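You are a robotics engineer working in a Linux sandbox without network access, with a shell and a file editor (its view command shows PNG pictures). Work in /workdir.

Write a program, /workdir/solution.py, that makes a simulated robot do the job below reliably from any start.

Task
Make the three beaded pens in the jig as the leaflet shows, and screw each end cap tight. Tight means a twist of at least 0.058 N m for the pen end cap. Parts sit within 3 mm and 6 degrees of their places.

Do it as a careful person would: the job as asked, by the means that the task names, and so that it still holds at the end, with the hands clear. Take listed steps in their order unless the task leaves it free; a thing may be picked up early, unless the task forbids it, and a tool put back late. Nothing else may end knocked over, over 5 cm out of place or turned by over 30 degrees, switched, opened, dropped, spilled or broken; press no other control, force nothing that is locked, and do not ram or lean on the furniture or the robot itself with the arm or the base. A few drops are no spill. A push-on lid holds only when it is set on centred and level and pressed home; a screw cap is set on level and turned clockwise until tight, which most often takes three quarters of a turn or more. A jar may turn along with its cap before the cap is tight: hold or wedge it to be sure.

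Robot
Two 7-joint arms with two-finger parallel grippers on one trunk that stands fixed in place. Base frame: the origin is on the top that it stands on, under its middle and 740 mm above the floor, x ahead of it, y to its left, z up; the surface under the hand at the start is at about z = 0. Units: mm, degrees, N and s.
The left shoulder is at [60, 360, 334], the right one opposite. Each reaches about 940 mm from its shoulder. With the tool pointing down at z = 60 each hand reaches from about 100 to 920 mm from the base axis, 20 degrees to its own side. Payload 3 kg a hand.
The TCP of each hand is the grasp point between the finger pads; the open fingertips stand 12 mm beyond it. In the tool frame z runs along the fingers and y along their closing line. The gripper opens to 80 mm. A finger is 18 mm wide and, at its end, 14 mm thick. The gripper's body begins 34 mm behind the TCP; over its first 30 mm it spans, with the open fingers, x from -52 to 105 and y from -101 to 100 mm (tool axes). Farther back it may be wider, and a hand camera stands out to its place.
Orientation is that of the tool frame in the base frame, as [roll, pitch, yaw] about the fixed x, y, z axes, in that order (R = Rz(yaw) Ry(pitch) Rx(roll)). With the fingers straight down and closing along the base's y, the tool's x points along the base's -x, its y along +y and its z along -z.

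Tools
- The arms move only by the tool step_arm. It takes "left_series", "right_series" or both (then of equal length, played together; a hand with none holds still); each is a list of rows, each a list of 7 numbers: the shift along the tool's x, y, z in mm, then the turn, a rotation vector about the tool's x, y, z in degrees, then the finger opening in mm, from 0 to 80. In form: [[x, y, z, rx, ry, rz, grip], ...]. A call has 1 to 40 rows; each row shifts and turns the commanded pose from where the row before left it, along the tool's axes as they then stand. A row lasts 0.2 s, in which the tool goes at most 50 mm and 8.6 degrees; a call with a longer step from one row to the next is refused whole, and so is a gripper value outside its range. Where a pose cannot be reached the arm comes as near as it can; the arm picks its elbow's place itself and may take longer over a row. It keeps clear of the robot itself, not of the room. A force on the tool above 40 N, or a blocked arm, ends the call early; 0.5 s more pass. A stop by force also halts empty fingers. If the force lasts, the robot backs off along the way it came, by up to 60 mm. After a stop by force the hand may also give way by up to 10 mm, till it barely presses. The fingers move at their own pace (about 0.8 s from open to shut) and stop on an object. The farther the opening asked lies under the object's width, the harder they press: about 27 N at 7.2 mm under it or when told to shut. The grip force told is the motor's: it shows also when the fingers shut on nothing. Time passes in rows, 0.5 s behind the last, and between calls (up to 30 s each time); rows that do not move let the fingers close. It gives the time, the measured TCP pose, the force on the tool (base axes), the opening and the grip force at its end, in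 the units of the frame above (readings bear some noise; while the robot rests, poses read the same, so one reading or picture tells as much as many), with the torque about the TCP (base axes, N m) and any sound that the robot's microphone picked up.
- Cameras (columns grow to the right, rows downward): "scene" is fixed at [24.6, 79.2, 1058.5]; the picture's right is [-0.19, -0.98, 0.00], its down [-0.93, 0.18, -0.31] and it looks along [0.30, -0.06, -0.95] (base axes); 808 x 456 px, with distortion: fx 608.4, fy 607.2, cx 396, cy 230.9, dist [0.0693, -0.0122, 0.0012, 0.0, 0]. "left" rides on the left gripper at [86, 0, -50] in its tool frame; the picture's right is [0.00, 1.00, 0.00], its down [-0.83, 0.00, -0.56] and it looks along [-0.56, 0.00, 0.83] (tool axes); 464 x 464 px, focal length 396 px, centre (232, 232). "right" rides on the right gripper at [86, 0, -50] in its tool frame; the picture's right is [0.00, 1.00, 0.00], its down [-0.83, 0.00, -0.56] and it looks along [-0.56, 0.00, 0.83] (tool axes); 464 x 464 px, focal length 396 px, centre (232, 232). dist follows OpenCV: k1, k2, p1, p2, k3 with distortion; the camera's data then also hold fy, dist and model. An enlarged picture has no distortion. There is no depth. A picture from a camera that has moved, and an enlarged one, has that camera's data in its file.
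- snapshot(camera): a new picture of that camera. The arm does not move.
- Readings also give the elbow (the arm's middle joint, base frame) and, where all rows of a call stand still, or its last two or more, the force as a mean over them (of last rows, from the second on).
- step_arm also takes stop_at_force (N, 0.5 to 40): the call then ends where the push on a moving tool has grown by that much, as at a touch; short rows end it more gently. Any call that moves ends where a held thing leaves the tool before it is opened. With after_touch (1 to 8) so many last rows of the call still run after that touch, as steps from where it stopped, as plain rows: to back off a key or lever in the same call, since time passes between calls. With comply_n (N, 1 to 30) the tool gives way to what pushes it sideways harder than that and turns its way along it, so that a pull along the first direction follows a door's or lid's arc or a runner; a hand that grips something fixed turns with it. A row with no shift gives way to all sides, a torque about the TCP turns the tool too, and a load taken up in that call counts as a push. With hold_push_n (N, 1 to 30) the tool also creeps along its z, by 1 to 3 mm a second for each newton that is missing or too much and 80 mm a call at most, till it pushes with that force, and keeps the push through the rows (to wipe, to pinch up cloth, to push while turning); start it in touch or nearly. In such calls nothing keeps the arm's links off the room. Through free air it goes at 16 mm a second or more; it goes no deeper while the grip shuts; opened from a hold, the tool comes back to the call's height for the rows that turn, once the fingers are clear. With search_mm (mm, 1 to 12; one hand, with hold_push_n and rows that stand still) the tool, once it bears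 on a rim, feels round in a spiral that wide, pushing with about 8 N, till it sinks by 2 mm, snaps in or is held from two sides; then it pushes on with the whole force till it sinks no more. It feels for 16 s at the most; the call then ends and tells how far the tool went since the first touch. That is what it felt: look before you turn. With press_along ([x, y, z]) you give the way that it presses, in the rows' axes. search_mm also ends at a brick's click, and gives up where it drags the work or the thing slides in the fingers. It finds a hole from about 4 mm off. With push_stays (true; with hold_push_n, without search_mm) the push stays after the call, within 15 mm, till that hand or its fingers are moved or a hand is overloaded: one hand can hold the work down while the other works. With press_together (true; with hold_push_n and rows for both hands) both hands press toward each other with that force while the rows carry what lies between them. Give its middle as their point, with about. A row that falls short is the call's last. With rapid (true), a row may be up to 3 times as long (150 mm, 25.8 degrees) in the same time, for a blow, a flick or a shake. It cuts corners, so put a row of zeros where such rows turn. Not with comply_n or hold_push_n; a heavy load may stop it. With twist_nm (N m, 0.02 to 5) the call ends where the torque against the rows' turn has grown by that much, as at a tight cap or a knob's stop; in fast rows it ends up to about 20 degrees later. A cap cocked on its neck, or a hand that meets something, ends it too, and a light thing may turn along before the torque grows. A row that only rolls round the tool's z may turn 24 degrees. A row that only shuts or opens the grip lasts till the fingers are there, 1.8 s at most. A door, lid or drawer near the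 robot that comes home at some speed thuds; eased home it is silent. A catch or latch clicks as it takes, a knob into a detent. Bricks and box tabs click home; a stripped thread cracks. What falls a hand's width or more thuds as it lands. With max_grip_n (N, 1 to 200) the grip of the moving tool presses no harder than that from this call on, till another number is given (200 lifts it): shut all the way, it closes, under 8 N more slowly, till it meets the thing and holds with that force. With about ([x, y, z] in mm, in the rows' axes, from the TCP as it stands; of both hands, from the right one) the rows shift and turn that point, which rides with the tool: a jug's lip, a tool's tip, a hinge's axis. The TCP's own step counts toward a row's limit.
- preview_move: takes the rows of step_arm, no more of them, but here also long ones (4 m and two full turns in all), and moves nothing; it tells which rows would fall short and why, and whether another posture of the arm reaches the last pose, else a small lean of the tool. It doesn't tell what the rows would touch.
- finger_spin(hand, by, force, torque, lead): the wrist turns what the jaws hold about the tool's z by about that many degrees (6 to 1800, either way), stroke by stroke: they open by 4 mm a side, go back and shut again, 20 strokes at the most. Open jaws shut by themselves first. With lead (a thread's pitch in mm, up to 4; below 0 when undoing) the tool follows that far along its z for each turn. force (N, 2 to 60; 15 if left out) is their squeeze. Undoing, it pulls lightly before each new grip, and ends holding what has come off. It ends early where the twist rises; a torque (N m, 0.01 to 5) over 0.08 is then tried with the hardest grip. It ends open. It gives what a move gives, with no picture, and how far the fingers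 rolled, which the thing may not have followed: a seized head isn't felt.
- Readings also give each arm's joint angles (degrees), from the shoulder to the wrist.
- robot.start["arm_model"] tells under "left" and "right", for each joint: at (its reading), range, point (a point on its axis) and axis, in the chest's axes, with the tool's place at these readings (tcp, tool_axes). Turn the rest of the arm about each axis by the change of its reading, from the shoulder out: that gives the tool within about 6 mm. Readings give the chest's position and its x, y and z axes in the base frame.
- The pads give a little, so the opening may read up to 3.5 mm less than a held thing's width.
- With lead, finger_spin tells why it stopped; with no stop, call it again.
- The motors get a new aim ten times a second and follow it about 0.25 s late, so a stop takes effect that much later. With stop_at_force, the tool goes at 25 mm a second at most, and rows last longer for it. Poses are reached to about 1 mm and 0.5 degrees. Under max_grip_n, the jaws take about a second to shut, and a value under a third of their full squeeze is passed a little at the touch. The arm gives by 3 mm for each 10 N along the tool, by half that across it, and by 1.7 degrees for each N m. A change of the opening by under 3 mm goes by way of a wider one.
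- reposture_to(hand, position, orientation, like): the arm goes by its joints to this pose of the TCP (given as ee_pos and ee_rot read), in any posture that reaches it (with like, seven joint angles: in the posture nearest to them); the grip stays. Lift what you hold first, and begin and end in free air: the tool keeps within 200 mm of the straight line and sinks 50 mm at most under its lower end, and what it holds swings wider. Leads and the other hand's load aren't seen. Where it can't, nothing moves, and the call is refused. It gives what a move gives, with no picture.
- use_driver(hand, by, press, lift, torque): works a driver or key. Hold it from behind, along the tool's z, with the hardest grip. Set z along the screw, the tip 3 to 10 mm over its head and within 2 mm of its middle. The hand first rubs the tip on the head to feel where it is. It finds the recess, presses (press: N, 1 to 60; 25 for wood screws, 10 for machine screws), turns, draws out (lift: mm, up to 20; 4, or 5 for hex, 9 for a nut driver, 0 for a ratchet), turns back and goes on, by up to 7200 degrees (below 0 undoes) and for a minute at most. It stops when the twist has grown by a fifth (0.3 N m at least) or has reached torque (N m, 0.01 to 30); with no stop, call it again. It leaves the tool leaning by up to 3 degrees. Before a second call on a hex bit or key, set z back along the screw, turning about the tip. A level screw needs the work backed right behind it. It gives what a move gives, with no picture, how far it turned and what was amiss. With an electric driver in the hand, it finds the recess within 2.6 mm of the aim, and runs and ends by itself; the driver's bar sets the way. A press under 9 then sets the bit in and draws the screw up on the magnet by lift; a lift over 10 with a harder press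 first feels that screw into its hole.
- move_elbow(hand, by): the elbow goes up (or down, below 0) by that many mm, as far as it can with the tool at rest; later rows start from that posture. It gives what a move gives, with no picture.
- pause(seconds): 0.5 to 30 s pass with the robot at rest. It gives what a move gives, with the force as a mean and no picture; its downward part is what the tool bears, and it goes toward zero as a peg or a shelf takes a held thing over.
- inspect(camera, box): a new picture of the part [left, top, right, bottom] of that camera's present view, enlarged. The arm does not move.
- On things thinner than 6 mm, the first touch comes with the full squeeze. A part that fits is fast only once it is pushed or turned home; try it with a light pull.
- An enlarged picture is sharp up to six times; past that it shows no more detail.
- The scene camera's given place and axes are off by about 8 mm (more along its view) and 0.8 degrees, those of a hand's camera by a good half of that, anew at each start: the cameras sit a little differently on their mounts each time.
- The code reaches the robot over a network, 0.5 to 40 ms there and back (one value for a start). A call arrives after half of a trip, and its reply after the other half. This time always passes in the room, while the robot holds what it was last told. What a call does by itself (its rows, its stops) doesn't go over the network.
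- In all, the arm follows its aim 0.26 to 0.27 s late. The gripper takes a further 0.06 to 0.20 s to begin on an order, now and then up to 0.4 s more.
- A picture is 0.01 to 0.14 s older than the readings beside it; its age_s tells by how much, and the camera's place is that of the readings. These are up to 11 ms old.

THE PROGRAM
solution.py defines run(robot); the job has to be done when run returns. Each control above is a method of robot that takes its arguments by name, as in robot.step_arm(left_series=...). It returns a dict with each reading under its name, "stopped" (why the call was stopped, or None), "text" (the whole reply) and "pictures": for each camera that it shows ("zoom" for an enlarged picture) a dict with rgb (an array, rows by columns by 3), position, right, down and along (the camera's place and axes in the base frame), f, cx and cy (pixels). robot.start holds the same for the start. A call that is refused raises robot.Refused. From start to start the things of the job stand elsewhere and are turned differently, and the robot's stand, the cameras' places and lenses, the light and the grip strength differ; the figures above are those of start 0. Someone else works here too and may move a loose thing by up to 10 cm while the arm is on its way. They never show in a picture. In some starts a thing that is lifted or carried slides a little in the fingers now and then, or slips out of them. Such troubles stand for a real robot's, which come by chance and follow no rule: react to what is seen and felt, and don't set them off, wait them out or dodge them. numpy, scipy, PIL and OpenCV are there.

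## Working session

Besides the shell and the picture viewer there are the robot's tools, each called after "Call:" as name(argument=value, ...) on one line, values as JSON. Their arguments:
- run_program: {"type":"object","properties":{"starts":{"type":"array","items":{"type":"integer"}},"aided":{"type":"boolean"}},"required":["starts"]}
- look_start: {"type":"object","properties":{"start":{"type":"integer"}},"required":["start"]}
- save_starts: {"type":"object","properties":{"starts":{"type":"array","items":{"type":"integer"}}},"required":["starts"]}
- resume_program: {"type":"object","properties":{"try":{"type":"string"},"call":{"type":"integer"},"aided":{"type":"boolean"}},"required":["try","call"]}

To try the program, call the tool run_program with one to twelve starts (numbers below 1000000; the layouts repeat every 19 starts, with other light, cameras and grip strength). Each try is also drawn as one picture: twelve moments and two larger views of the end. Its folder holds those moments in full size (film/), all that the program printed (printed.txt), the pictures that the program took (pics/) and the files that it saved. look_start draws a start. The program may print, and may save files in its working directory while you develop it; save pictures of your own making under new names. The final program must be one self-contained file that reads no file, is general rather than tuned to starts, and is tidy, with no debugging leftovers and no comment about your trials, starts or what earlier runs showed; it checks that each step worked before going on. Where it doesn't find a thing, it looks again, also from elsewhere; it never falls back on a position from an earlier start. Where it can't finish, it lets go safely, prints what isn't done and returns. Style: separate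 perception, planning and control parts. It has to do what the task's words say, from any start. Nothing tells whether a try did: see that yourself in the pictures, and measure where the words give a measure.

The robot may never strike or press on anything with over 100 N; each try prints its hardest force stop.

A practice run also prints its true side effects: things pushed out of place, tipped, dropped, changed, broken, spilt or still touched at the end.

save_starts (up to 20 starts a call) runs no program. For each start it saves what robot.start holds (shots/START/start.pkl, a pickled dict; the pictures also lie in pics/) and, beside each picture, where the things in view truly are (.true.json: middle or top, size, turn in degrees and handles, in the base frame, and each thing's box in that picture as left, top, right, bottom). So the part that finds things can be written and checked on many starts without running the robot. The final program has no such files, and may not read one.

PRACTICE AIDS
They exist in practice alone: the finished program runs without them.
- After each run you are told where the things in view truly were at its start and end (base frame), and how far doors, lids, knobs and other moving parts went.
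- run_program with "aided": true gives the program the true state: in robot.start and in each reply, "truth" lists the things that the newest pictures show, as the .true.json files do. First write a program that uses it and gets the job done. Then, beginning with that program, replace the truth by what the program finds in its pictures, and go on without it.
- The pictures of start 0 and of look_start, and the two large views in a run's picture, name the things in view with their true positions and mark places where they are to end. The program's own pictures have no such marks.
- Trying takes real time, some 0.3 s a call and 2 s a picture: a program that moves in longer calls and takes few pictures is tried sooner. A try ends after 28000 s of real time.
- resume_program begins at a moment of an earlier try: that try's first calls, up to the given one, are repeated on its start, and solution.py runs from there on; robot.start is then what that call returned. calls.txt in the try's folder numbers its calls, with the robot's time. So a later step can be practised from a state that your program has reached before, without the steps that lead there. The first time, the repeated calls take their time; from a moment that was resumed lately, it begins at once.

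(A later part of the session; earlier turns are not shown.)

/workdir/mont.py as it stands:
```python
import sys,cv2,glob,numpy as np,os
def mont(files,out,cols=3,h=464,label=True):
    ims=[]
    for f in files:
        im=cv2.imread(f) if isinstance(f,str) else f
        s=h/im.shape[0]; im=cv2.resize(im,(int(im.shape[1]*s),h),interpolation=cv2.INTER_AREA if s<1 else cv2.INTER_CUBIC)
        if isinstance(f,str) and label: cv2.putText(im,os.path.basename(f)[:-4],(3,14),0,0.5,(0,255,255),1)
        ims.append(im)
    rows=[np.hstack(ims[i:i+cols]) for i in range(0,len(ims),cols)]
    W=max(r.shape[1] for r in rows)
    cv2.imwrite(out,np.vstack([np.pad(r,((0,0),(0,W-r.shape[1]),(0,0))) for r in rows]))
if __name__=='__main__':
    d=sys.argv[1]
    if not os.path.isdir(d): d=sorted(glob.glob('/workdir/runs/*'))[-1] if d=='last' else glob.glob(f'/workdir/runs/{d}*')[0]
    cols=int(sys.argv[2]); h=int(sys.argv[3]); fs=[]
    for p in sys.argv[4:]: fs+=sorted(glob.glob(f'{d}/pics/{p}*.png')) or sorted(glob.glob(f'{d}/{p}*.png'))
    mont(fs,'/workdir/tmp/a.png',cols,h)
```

Call:
run_program(starts=[102,103,104,106,109,110,113,127,124,126,130,131], aided=true)

```text
start 102: the program ran to its end; ended at 2066 s after 1278 calls; force stops 0; side effects: none; picture: runs/033_start102/film.png
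truly, at the start (base frame, mm): pen beading jig middle [285.0, -90.0, 24.0], turned -90.0 degrees; pink pen barrel middle [330.0, -325.0, 77.0], turned -90.0 degrees; round green bead middle [151.0, 196.0, 7.0], turned -54.0 degrees; daisy bead middle [310.0, 343.0, 11.0], turned 122.0 degrees; round pink bead middle [200.0, -150.0, 7.0], turned -52.0 degrees; teal pen barrel middle [330.0, -385.0, 77.0], turned -90.0 degrees; wooden barrel bead middle [148.0, -26.0, 11.0], turned -167.0 degrees; round blue bead middle [204.0, 316.0, 7.0], turned 46.0 degrees; black pen barrel middle [330.0, -265.0, 77.0], turned -90.0 degrees; round red bead middle [164.0, 91.0, 7.0], turned -12.0 degrees; gold lantern bead middle [325.0, 97.0, 19.0], turned -67.0 degrees; pen end cap middle [502.0, -370.0, 8.0], turned -58.0 degrees; beaded pen leaflet middle [504.0, -84.0, 133.0], turned -87.0 degrees; pen barrel board middle [285.0, -325.0, 19.0], turned -90.0 degrees; round yellow bead middle [345.0, 249.0, 20.0], turned -90.0 degrees
truly, at the end (base frame, mm): pen beading jig middle [285.0, -90.0, 24.0], turned -90.0 degrees; pink pen barrel middle [293.0, -30.0, 81.0], turned -150.0 degrees; round green bead middle [292.0, -31.0, 99.0], turned -112.0 degrees; daisy bead middle [294.0, -30.0, 118.0], turned 91.0 degrees; teal pen barrel middle [293.0, -90.0, 81.0], turned 26.0 degrees; round orange bead middle [293.0, -89.0, 99.0], turned 76.0 degrees; wooden barrel bead middle [293.0, -90.0, 118.0], turned 131.0 degrees; black pen barrel middle [293.0, -150.0, 81.0], turned 144.0 degrees; round red bead middle [293.0, -151.0, 99.0], turned -47.0 degrees; gold lantern bead middle [294.0, -151.0, 118.0], turned -49.0 degrees; round purple bead middle [294.0, -151.0, 136.0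], turned 2.0 degrees; pen end cap middle [294.0, -150.0, 151.0], turned 152.0 degrees; pen end cap middle [293.0, -90.0, 151.0], turned -153.0 degrees; pen end cap middle [293.0, -30.0, 151.0], turned -15.0 degrees

start 103: the program ran to its end; ended at 1922 s after 1246 calls; force stops 0; side effects: none; picture: runs/033_start103/film.png
truly, at the start (base frame, mm): pen beading jig middle [281.0, -36.0, 24.0], turned 98.0 degrees; pink pen barrel middle [380.0, -275.0, 77.0], turned -90.0 degrees; round green bead middle [296.0, 101.0, 15.0], turned 18.0 degrees; daisy bead middle [247.0, 69.0, 11.0], turned -83.0 degrees; round pink bead middle [378.0, -61.0, 7.0], turned -71.0 degrees; teal pen barrel middle [380.0, -335.0, 77.0], turned -90.0 degrees; round orange bead middle [220.0, 170.0, 7.0], turned -130.0 degrees; wooden barrel bead middle [219.0, 329.0, 11.0], turned -3.0 degrees; round blue bead middle [397.0, 379.0, 8.0], turned 7.0 degrees; black pen barrel middle [380.0, -215.0, 77.0], turned -90.0 degrees; round red bead middle [199.0, 46.0, 7.0], turned -155.0 degrees; gold lantern bead middle [329.0, 395.0, 11.0], turned 2.0 degrees; round purple bead middle [191.0, -31.0, 7.0], turned -22.0 degrees; pen end cap middle [362.0, -120.0, 8.0], turned -72.0 degrees; pen end cap middle [191.0, -281.0, 8.0], turned -152.0 degrees; pen end cap middle [324.0, -351.0, 16.0], turned 16.0 degrees
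truly, at the end (base frame, mm): pen beading jig middle [281.0, -36.0, 24.0], turned 98.0 degrees; pink pen barrel middle [282.0, -97.0, 81.0], turned -26.0 degrees; round green bead middle [282.0, -97.0, 99.0], turned -45.0 degrees; daisy bead middle [283.0, -97.0, 118.0], turned -88.0 degrees; round pink bead middle [283.0, -98.0, 136.0], turned -26.0 degrees; teal pen barrel middle [272.0, -37.0, 81.0], turned 38.0 degrees; round orange bead middle [272.0, -37.0, 99.0], turned 172.0 degrees; wooden barrel bead middle [272.0, -36.0, 118.0], turned -65.0 degrees; round blue bead middle [272.0, -36.0, 136.0], turned 145.0 degrees; black pen barrel middle [266.0, 23.0, 81.0], turned -23.0 degrees; round red bead middle [267.0, 23.0, 99.0], turned -93.0 degrees; gold lantern bead middle [267.0, 23.0, 118.0], turned -85.0 degrees; round purple bead middle [267.0, 24.0, 136.0], turned 35.0 degrees; pen end cap middle [282.0, -98.0, 151.0], turned -123.0 degrees; pen end cap middle [267.0, 24.0, 151.0], turned -110.0 degrees; pen end cap middle [272.0, -36.0, 151.0], turned 51.0 degrees

start 104: the program ran to its end; ended at 1880 s after 1207 calls; force stops 0; side effects: none; picture: runs/033_start104/film.png
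truly, at the start (base frame, mm): pen beading jig middle [224.0, -1.0, 24.0], turned 152.0 degrees; pink pen barrel middle [380.0, -275.0, 77.0], turned -90.0 degrees; round green bead middle [474.0, 299.0, 7.0], turned -79.0 degrees; daisy bead middle [318.0, 168.0, 13.0], turned -45.0 degrees; round pink bead middle [401.0, 86.0, 7.0], turned -81.0 degrees; teal pen barrel middle [380.0, -335.0, 77.0], turned -90.0 degrees; round orange bead middle [259.0, 148.0, 15.0], turned 120.0 degrees; wooden barrel bead middle [218.0, 135.0, 11.0], turned 149.0 degrees; round blue bead middle [482.0, 237.0, 8.0], turned 134.0 degrees; black pen barrel middle [380.0, -215.0, 77.0], turned -90.0 degrees; round red bead middle [358.0, -12.0, 7.0], turned -38.0 degrees; gold lantern bead middle [329.0, 368.0, 10.0], turned 12.0 degrees; round purple bead middle [425.0, 153.0, 15.0], turned -176.0 degrees; pen end cap middle [337.0, -117.0, 8.0], turned -21.0 degrees; pen end cap middle [325.0, -305.0, 16.0], turned -99.0 degrees; pen end cap middle [184.0, -233.0, 8.0], turned 57.0 degrees
truly, at the end (base frame, mm): pen beading jig middle [224.0, -1.0, 24.0], turned 152.0 degrees; pink pen barrel middle [273.0, -36.0, 81.0], turned 30.0 degrees; round green bead middle [272.0, -37.0, 99.0], turned -143.0 degrees; daisy bead middle [273.0, -36.0, 118.0], turned 150.0 degrees; round pink bead middle [273.0, -36.0, 136.0], turned -140.0 degrees; teal pen barrel middle [220.0, -8.0, 81.0], turned 31.0 degrees; wooden barrel bead middle [220.0, -8.0, 118.0], turned 79.0 degrees; round blue bead middle [221.0, -8.0, 136.0], turned 81.0 degrees; black pen barrel middle [167.0, 20.0, 81.0], turned -29.0 degrees; round red bead middle [166.0, 19.0, 99.0], turned 22.0 degrees; gold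 lantern bead middle [167.0, 20.0, 118.0], turned -30.0 degrees; round purple bead middle [167.0, 19.0, 136.0], turned 65.0 degrees; pen end cap middle [273.0, -36.0, 151.0], turned -74.0 degrees; pen end cap middle [221.0, -8.0, 151.0], turned -57.0 degrees; pen end cap middle [167.0, 20.0, 151.0], turned 17.0 degrees

start 106: the program ran to its end; ended at 1772 s after 1191 calls; force stops 0; side effects: none; picture: runs/033_start106/film.png
truly, at the start (base frame, mm): pen beading jig middle [335.0, -40.0, 24.0], turned -90.0 degrees; pink pen barrel middle [380.0, -275.0, 77.0], turned -90.0 degrees; teal pen barrel middle [380.0, -335.0, 77.0], turned -90.0 degrees; black pen barrel middle [380.0, -215.0, 77.0], turned -90.0 degrees; beaded pen leaflet middle [572.0, -25.0, 133.0], turned -88.0 degrees; bead peg board middle [335.0, 215.0, 13.0], turned -90.0 degrees; pen barrel board middle [335.0, -275.0, 19.0], turned -90.0 degrees
truly, at the end (base frame, mm): pen beading jig middle [335.0, -40.0, 24.0], turned -90.0 degrees; pink pen barrel middle [344.0, 18.0, 81.0], turned 30.0 degrees; round green bead middle [343.0, 18.0, 99.0], turned 75.0 degrees; teal pen barrel middle [342.0, -38.0, 81.0], turned 30.0 degrees; wooden barrel bead middle [341.0, -36.0, 118.0], turned 114.0 degrees; black pen barrel middle [343.0, -100.0, 81.0], turned 27.0 degrees; round red bead middle [342.0, -100.0, 99.0], turned 99.0 degrees; gold lantern bead middle [342.0, -101.0, 118.0], turned 42.0 degrees; round purple bead middle [343.0, -101.0, 136.0], turned 154.0 degrees; pen end cap middle [343.0, -101.0, 151.0], turned 20.0 degrees

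start 109: the program ran to its end; ended at 2063 s after 1289 calls; force stops 0; side effects: none; picture: runs/033_start109/film.png
truly, at the start (base frame, mm): pen beading jig middle [307.0, -77.0, 24.0], turned -174.0 degrees; pink pen barrel middle [380.0, -275.0, 77.0], turned -90.0 degrees; round green bead middle [491.0, 202.0, 7.0], turned 54.0 degrees; daisy bead middle [296.0, 354.0, 11.0], turned -63.0 degrees; round pink bead middle [210.0, 35.0, 7.0], turned 169.0 degrees; teal pen barrel middle [380.0, -335.0, 77.0], turned -90.0 degrees; round orange bead middle [311.0, 263.0, 15.0], turned 77.0 degrees; wooden barrel bead middle [251.0, 30.0, 11.0], turned 131.0 degrees; round blue bead middle [207.0, 344.0, 7.0], turned 115.0 degrees; black pen barrel middle [380.0, -215.0, 77.0], turned -90.0 degrees; round red bead middle [337.0, 30.0, 8.0], turned -33.0 degrees; gold lantern bead middle [382.0, 356.0, 11.0], turned -27.0 degrees; round purple bead middle [220.0, 234.0, 7.0], turned -136.0 degrees; pen end cap middle [193.0, -162.0, 8.0], turned 77.0 degrees; pen end cap middle [318.0, -316.0, 16.0], turned -64.0 degrees; pen end cap middle [308.0, -412.0, 8.0], turned -172.0 degrees
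truly, at the end (base frame, mm): pen beading jig middle [307.0, -77.0, 24.0], turned -175.0 degrees; pink pen barrel middle [368.0, -80.0, 81.0], turned -174.0 degrees; round green bead middle [369.0, -80.0, 99.0], turned -5.0 degrees; daisy bead middle [370.0, -80.0, 118.0], turned 2.0 degrees; round pink bead middle [370.0, -80.0, 136.0], turned -135.0 degrees; teal pen barrel middle [308.0, -85.0, 81.0], turned 4.0 degrees; round orange bead middle [308.0, -84.0, 99.0], turned 21.0 degrees; wooden barrel bead middle [309.0, -84.0, 118.0], turned 77.0 degrees; round blue bead middle [309.0, -84.0, 136.0], turned 78.0 degrees; black pen barrel middle [249.0, -91.0, 81.0], turned -57.0 degrees; round red bead middle [250.0, -91.0, 99.0], turned -42.0 degrees; gold lantern bead middle [250.0, -91.0, 118.0], turned -88.0 degrees; round purple bead middle [250.0, -91.0, 136.0], turned 160.0 degrees; pen end cap middle [370.0, -80.0, 151.0], turned 28.0 degrees; pen end cap middle [308.0, -85.0, 151.0], turned -17.0 degrees; pen end cap middle [251.0, -92.0, 151.0], turned -104.0 degrees

start 110: the program ran to its end; ended at 1938 s after 1287 calls; force stops 0; side effects: none; picture: runs/033_start110/film.png
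truly, at the start (base frame, mm): pen beading jig middle [335.0, 60.0, 24.0], turned -90.0 degrees; pink pen barrel middle [380.0, -175.0, 77.0], turned -90.0 degrees; round green bead middle [282.0, 320.0, 15.0], turned -104.0 degrees; daisy bead middle [346.0, 225.0, 19.0], turned -99.0 degrees; round pink bead middle [334.0, 182.0, 7.0], turned -13.0 degrees; teal pen barrel middle [380.0, -235.0, 77.0], turned -90.0 degrees; round orange bead middle [244.0, 343.0, 15.0], turned -45.0 degrees; wooden barrel bead middle [446.0, 427.0, 11.0], turned -46.0 degrees; round blue bead middle [207.0, 469.0, 7.0], turned 84.0 degrees; black pen barrel middle [380.0, -115.0, 77.0], turned -90.0 degrees; round red bead middle [377.0, 471.0, 7.0], turned -141.0 degrees; gold lantern bead middle [415.0, 105.0, 11.0], turned -115.0 degrees; round purple bead middle [252.0, 90.0, 7.0], turned -19.0 degrees; pen end cap middle [176.0, -50.0, 8.0], turned 18.0 degrees; pen end cap middle [211.0, -237.0, 8.0], turned -104.0 degrees; pen end cap middle [157.0, -256.0, 8.0], turned 10.0 degrees
truly, at the end (base frame, mm): pen beading jig middle [335.0, 60.0, 24.0], turned -90.0 degrees; pink pen barrel middle [342.0, 118.0, 81.0], turned -150.0 degrees; round green bead middle [341.0, 118.0, 99.0], turned -167.0 degrees; daisy bead middle [341.0, 118.0, 118.0], turned -94.0 degrees; round pink bead middle [341.0, 117.0, 136.0], turned 40.0 degrees; teal pen barrel middle [344.0, 60.0, 81.0], turned 29.0 degrees; round orange bead middle [344.0, 60.0, 99.0], turned -107.0 degrees; wooden barrel bead middle [345.0, 60.0, 118.0], turned -106.0 degrees; round blue bead middle [345.0, 60.0, 136.0], turned 11.0 degrees; black pen barrel middle [343.0, 1.0, 81.0], turned 27.0 degrees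; round red bead middle [342.0, 1.0, 99.0], turned 157.0 degrees; gold lantern bead middle [342.0, 1.0, 118.0], turned -45.0 degrees; round purple bead middle [342.0, 2.0, 136.0], turned -77.0 degrees; pen end cap middle [341.0, 116.0, 151.0], turned -49.0 degrees; pen end cap middle [345.0, 60.0, 151.0], turned -66.0 degrees; pen end cap middle [342.0, 1.0, 151.0], turned 83.0 degrees

start 113: the program ran to its end; ended at 1981 s after 1302 calls; force stops 0; side effects: none; picture: runs/033_start113/film.png
truly, at the start (base frame, mm): pen beading jig middle [335.0, 60.0, 24.0], turned -90.0 degrees; pink pen barrel middle [380.0, -175.0, 77.0], turned -90.0 degrees; round green bead middle [260.0, 394.0, 20.0], turned -95.0 degrees; daisy bead middle [425.0, 113.0, 11.0], turned -102.0 degrees; round pink bead middle [258.0, 31.0, 7.0], turned 171.0 degrees; teal pen barrel middle [380.0, -235.0, 77.0], turned -90.0 degrees; round orange bead middle [406.0, 449.0, 8.0], turned -137.0 degrees; wooden barrel bead middle [330.0, 239.0, 19.0], turned -105.0 degrees; round blue bead middle [411.0, 298.0, 15.0], turned -129.0 degrees; black pen barrel middle [380.0, -115.0, 77.0], turned -90.0 degrees; round red bead middle [452.0, 393.0, 7.0], turned 54.0 degrees; gold lantern bead middle [187.0, 44.0, 11.0], turned -54.0 degrees; round purple bead middle [359.0, 276.0, 15.0], turned -11.0 degrees; pen end cap middle [314.0, -79.0, 16.0], turned 95.0 degrees; pen end cap middle [150.0, -124.0, 8.0], turned 125.0 degrees; pen end cap middle [173.0, -224.0, 8.0], turned -129.0 degrees
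truly, at the end (base frame, mm): pen beading jig middle [358.0, 40.0, 24.0], turned -89.0 degrees; pink pen barrel middle [365.0, 100.0, 81.0], turned -29.0 degrees; round green bead middle [365.0, 99.0, 99.0], turned -142.0 degrees; daisy bead middle [365.0, 100.0, 118.0], turned 88.0 degrees; round pink bead middle [365.0, 100.0, 136.0], turned 109.0 degrees; teal pen barrel middle [365.0, 38.0, 81.0], turned -149.0 degrees; round orange bead middle [364.0, 37.0, 99.0], turned -141.0 degrees; wooden barrel bead middle [364.0, 36.0, 118.0], turned -35.0 degrees; round blue bead middle [364.0, 35.0, 136.0], turned 172.0 degrees; black pen barrel middle [367.0, -20.0, 81.0], turned -25.0 degrees; round red bead middle [368.0, -19.0, 99.0], turned -9.0 degrees; gold lantern bead middle [367.0, -20.0, 118.0], turned -93.0 degrees; round purple bead middle [368.0, -20.0, 136.0], turned -77.0 degrees; pen end cap middle [367.0, -20.0, 151.0], turned 131.0 degrees; pen end cap middle [363.0, 36.0, 151.0], turned 168.0 degrees; pen end cap middle [365.0, 100.0, 151.0], turned -89.0 degrees

start 127: the program ran to its end; ended at 1986 s after 1300 calls; force stops 0; side effects: none; picture: runs/033_start127/film.png
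truly, at the start (base frame, mm): pen beading jig middle [335.0, -90.0, 24.0], turned -90.0 degrees; pink pen barrel middle [380.0, -325.0, 77.0], turned -90.0 degrees; round green bead middle [315.0, 326.0, 7.0], turned -66.0 degrees; daisy bead middle [253.0, -17.0, 11.0], turned 14.0 degrees; round pink bead middle [453.0, 233.0, 8.0], turned 136.0 degrees; teal pen barrel middle [380.0, -385.0, 77.0], turned -90.0 degrees; round orange bead middle [201.0, 307.0, 7.0], turned 85.0 degrees; wooden barrel bead middle [376.0, 196.0, 19.0], turned -141.0 degrees; round blue bead middle [401.0, 100.0, 15.0], turned 107.0 degrees; black pen barrel middle [380.0, -265.0, 77.0], turned -90.0 degrees; round red bead middle [205.0, 87.0, 7.0], turned 98.0 degrees; gold lantern bead middle [382.0, 305.0, 11.0], turned 9.0 degrees; round purple bead middle [330.0, 195.0, 21.0], turned -110.0 degrees; pen end cap middle [126.0, -254.0, 8.0], turned -171.0 degrees; pen end cap middle [323.0, -397.0, 16.0], turned 39.0 degrees; beaded pen leaflet middle [555.0, -108.0, 133.0], turned -90.0 degrees
truly, at the end (base frame, mm): pen beading jig middle [335.0, -90.0, 24.0], turned -90.0 degrees; pink pen barrel middle [344.0, -29.0, 81.0], turned 30.0 degrees; daisy bead middle [344.0, -28.0, 118.0], turned 88.0 degrees; round pink bead middle [345.0, -28.0, 136.0], turned -145.0 degrees; teal pen barrel middle [343.0, -90.0, 81.0], turned 29.0 degrees; wooden barrel bead middle [344.0, -91.0, 118.0], turned 152.0 degrees; round blue bead middle [344.0, -91.0, 136.0], turned 162.0 degrees; black pen barrel middle [343.0, -149.0, 81.0], turned -29.0 degrees; round red bead middle [343.0, -148.0, 99.0], turned 36.0 degrees; gold lantern bead middle [343.0, -148.0, 118.0], turned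 -47.0 degrees; round purple bead middle [343.0, -147.0, 136.0], turned 115.0 degrees; pen end cap middle [345.0, -27.0, 151.0], turned 5.0 degrees; pen end cap middle [343.0, -148.0, 151.0], turned -102.0 degrees; pen end cap middle [344.0, -90.0, 151.0], turned 78.0 degrees

start 124: the program ran to its end; ended at 2454 s after 1513 calls; force stops 0; side effects: none; picture: runs/033_start124/film.png
truly, at the start (base frame, mm): pen beading jig middle [239.0, -139.0, 24.0], turned 139.0 degrees; pink pen barrel middle [330.0, -375.0, 77.0], turned -90.0 degrees; round green bead middle [381.0, -13.0, 8.0], turned -168.0 degrees; daisy bead middle [260.0, 135.0, 19.0], turned 96.0 degrees; round pink bead middle [308.0, 166.0, 15.0], turned 6.0 degrees; teal pen barrel middle [330.0, -435.0, 77.0], turned -90.0 degrees; wooden barrel bead middle [312.0, 199.0, 19.0], turned -103.0 degrees; black pen barrel middle [330.0, -315.0, 77.0], turned -90.0 degrees; round red bead middle [364.0, 151.0, 15.0], turned 112.0 degrees; gold lantern bead middle [150.0, 61.0, 10.0], turned -75.0 degrees; round purple bead middle [375.0, -187.0, 7.0], turned 84.0 degrees; pen end cap middle [371.0, -54.0, 8.0], turned 68.0 degrees; pen end cap middle [240.0, -375.0, 16.0], turned -90.0 degrees; pen end cap middle [379.0, -496.0, 7.0], turned 58.0 degrees; beaded pen leaflet middle [507.0, -165.0, 133.0], turned -89.0 degrees; pen barrel board middle [285.0, -375.0, 19.0], turned -90.0 degrees
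truly, at the end (base frame, mm): pen beading jig middle [239.0, -139.0, 24.0], turned 139.0 degrees; pink pen barrel middle [280.0, -183.0, 81.0], turned -161.0 degrees; round green bead middle [280.0, -183.0, 99.0], turned -39.0 degrees; daisy bead middle [281.0, -183.0, 118.0], turned 138.0 degrees; round pink bead middle [281.0, -182.0, 136.0], turned -42.0 degrees; teal pen barrel middle [234.0, -145.0, 81.0], turned -42.0 degrees; round orange bead middle [235.0, -144.0, 99.0], turned -58.0 degrees; wooden barrel bead middle [235.0, -145.0, 118.0], turned -51.0 degrees; round blue bead middle [235.0, -144.0, 136.0], turned -48.0 degrees; black pen barrel middle [188.0, -105.0, 81.0], turned -163.0 degrees; round red bead middle [188.0, -105.0, 99.0], turned 171.0 degrees; gold lantern bead middle [187.0, -104.0, 118.0], turned -89.0 degrees; round purple bead middle [188.0, -103.0, 136.0], turned 20.0 degrees; pen end cap middle [281.0, -183.0, 151.0], turned -18.0 degrees; pen end cap middle [187.0, -103.0, 151.0], turned -64.0 degrees; pen end cap middle [235.0, -145.0, 151.0], turned 59.0 degrees

start 126: the program ran to its end; ended at 1864 s after 1222 calls; force stops 0; side effects: none; picture: runs/033_start126/film.png
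truly, at the start (base frame, mm): pen beading jig middle [241.0, 42.0, 24.0], turned 1.0 degrees; pink pen barrel middle [380.0, -225.0, 77.0], turned -90.0 degrees; round green bead middle [332.0, 134.0, 7.0], turned -21.0 degrees; daisy bead middle [451.0, 319.0, 11.0], turned 35.0 degrees; round pink bead middle [249.0, 204.0, 15.0], turned -49.0 degrees; teal pen barrel middle [380.0, -285.0, 77.0], turned -90.0 degrees; round orange bead middle [367.0, 245.0, 15.0], turned 163.0 degrees; wooden barrel bead middle [261.0, 287.0, 19.0], turned -97.0 degrees; round blue bead middle [306.0, 376.0, 15.0], turned -22.0 degrees; black pen barrel middle [380.0, -165.0, 77.0], turned -90.0 degrees; round red bead middle [383.0, 67.0, 7.0], turned -76.0 degrees; gold lantern bead middle [390.0, 109.0, 11.0], turned -87.0 degrees; round purple bead middle [261.0, 402.0, 7.0], turned -161.0 degrees; pen end cap middle [364.0, -42.0, 8.0], turned 85.0 degrees; pen end cap middle [247.0, -217.0, 16.0], turned 104.0 degrees; pen end cap middle [145.0, -183.0, 8.0], turned -73.0 degrees
truly, at the end (base frame, mm): pen beading jig middle [241.0, 42.0, 24.0], turned 1.0 degrees; pink pen barrel middle [182.0, 49.0, 81.0], turned -1.0 degrees; round green bead middle [183.0, 48.0, 99.0], turned -98.0 degrees; daisy bead middle [183.0, 48.0, 118.0], turned -2.0 degrees; round pink bead middle [183.0, 48.0, 136.0], turned -8.0 degrees; teal pen barrel middle [242.0, 50.0, 81.0], turned 1.0 degrees; round orange bead middle [243.0, 50.0, 99.0], turned 101.0 degrees; wooden barrel bead middle [244.0, 51.0, 118.0], turned -159.0 degrees; round blue bead middle [245.0, 51.0, 136.0], turned 35.0 degrees; black pen barrel middle [301.0, 52.0, 81.0], turned -2.0 degrees; round red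 bead middle [301.0, 52.0, 99.0], turned -18.0 degrees; gold lantern bead middle [302.0, 53.0, 118.0], turned -47.0 degrees; round purple bead middle [302.0, 54.0, 136.0], turned -105.0 degrees; pen end cap middle [245.0, 51.0, 151.0], turned 125.0 degrees; pen end cap middle [183.0, 48.0, 151.0], turned 63.0 degrees; pen end cap middle [301.0, 54.0, 151.0], turned -50.0 degrees

start 130: the program ran to its end; ended at 2299 s after 1504 calls; force stops 0; side effects: none; picture: runs/033_start130/film.png
truly, at the start (base frame, mm): pen beading jig middle [335.0, -140.0, 24.0], turned -90.0 degrees; pink pen barrel middle [380.0, -375.0, 77.0], turned -90.0 degrees; round green bead middle [184.0, -110.0, 7.0], turned 154.0 degrees; daisy bead middle [206.0, 210.0, 11.0], turned -73.0 degrees; round pink bead middle [383.0, 19.0, 15.0], turned -172.0 degrees; teal pen barrel middle [380.0, -435.0, 77.0], turned -90.0 degrees; round orange bead middle [199.0, 50.0, 7.0], turned -75.0 degrees; wooden barrel bead middle [220.0, 6.0, 11.0], turned 31.0 degrees; round blue bead middle [241.0, 174.0, 15.0], turned -170.0 degrees; black pen barrel middle [380.0, -315.0, 77.0], turned -90.0 degrees; round red bead middle [224.0, -170.0, 7.0], turned -115.0 degrees; gold lantern bead middle [458.0, 175.0, 11.0], turned 70.0 degrees; round purple bead middle [362.0, 196.0, 15.0], turned 36.0 degrees; pen end cap middle [201.0, -298.0, 6.0], turned -89.0 degrees; pen end cap middle [247.0, -417.0, 16.0], turned -41.0 degrees; pen end cap middle [278.0, -467.0, 16.0], turned -54.0 degrees
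truly, at the end (base frame, mm): pen beading jig middle [335.0, -140.0, 24.0], turned -90.0 degrees; pink pen barrel middle [343.0, -80.0, 81.0], turned 27.0 degrees; round green bead middle [344.0, -80.0, 99.0], turned -147.0 degrees; daisy bead middle [344.0, -79.0, 118.0], turned -92.0 degrees; round pink bead middle [344.0, -79.0, 136.0], turned -113.0 degrees; teal pen barrel middle [343.0, -140.0, 81.0], turned 25.0 degrees; round orange bead middle [344.0, -140.0, 99.0], turned -147.0 degrees; wooden barrel bead middle [344.0, -140.0, 118.0], turned -58.0 degrees; round blue bead middle [344.0, -140.0, 136.0], turned 114.0 degrees; black pen barrel middle [344.0, -200.0, 81.0], turned -30.0 degrees; round red bead middle [345.0, -200.0, 99.0], turned -56.0 degrees; gold lantern bead middle [346.0, -200.0, 118.0], turned -3.0 degrees; round purple bead middle [346.0, -200.0, 136.0], turned -18.0 degrees; pen end cap middle [346.0, -200.0, 151.0], turned 40.0 degrees; pen end cap middle [343.0, -80.0, 151.0], turned -1.0 degrees; pen end cap middle [344.0, -140.0, 151.0], turned -33.0 degrees

start 131: the program ran to its end; ended at 1991 s after 1246 calls; force stops 0; side effects: none; picture: runs/033_start131/film.png
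truly, at the start (base frame, mm): pen beading jig middle [335.0, -90.0, 24.0], turned -90.0 degrees; pink pen barrel middle [380.0, -325.0, 77.0], turned -90.0 degrees; round green bead middle [192.0, -35.0, 7.0], turned -33.0 degrees; daisy bead middle [260.0, 303.0, 11.0], turned 172.0 degrees; round pink bead middle [413.0, 5.0, 8.0], turned -131.0 degrees; teal pen barrel middle [380.0, -385.0, 77.0], turned -90.0 degrees; round orange bead middle [462.0, 200.0, 8.0], turned -45.0 degrees; wooden barrel bead middle [368.0, 320.0, 11.0], turned 95.0 degrees; round blue bead middle [252.0, -68.0, 7.0], turned 151.0 degrees; black pen barrel middle [380.0, -265.0, 77.0], turned -90.0 degrees; round red bead middle [231.0, -11.0, 7.0], turned 133.0 degrees; gold lantern bead middle [300.0, 220.0, 19.0], turned 61.0 degrees; round purple bead middle [225.0, 143.0, 7.0], turned 114.0 degrees; pen end cap middle [330.0, -244.0, 16.0], turned -15.0 degrees; pen end cap middle [192.0, -374.0, 8.0], turned 93.0 degrees; pen end cap middle [293.0, -545.0, 8.0], turned -110.0 degrees
truly, at the end (base frame, mm): pen beading jig middle [335.0, -90.0, 24.0], turned -90.0 degrees; pink pen barrel middle [343.0, -30.0, 81.0], turned 31.0 degrees; round green bead middle [343.0, -31.0, 99.0], turned -93.0 degrees; daisy bead middle [343.0, -31.0, 118.0], turned 86.0 degrees; round pink bead middle [343.0, -30.0, 136.0], turned -72.0 degrees; teal pen barrel middle [343.0, -90.0, 81.0], turned 29.0 degrees; round orange bead middle [342.0, -90.0, 99.0], turned 169.0 degrees; wooden barrel bead middle [344.0, -90.0, 118.0], turned 33.0 degrees; round blue bead middle [344.0, -89.0, 136.0], turned 95.0 degrees; black pen barrel middle [343.0, -149.0, 81.0], turned -153.0 degrees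; round red bead middle [344.0, -149.0, 99.0], turned -174.0 degrees; gold lantern bead middle [344.0, -148.0, 118.0], turned -3.0 degrees; round purple bead middle [344.0, -148.0, 136.0], turned 47.0 degrees; pen end cap middle [343.0, -30.0, 151.0], turned 26.0 degrees; pen end cap middle [344.0, -148.0, 151.0], turned 129.0 degrees; pen end cap middle [343.0, -89.0, 151.0], turned -70.0 degrees
```

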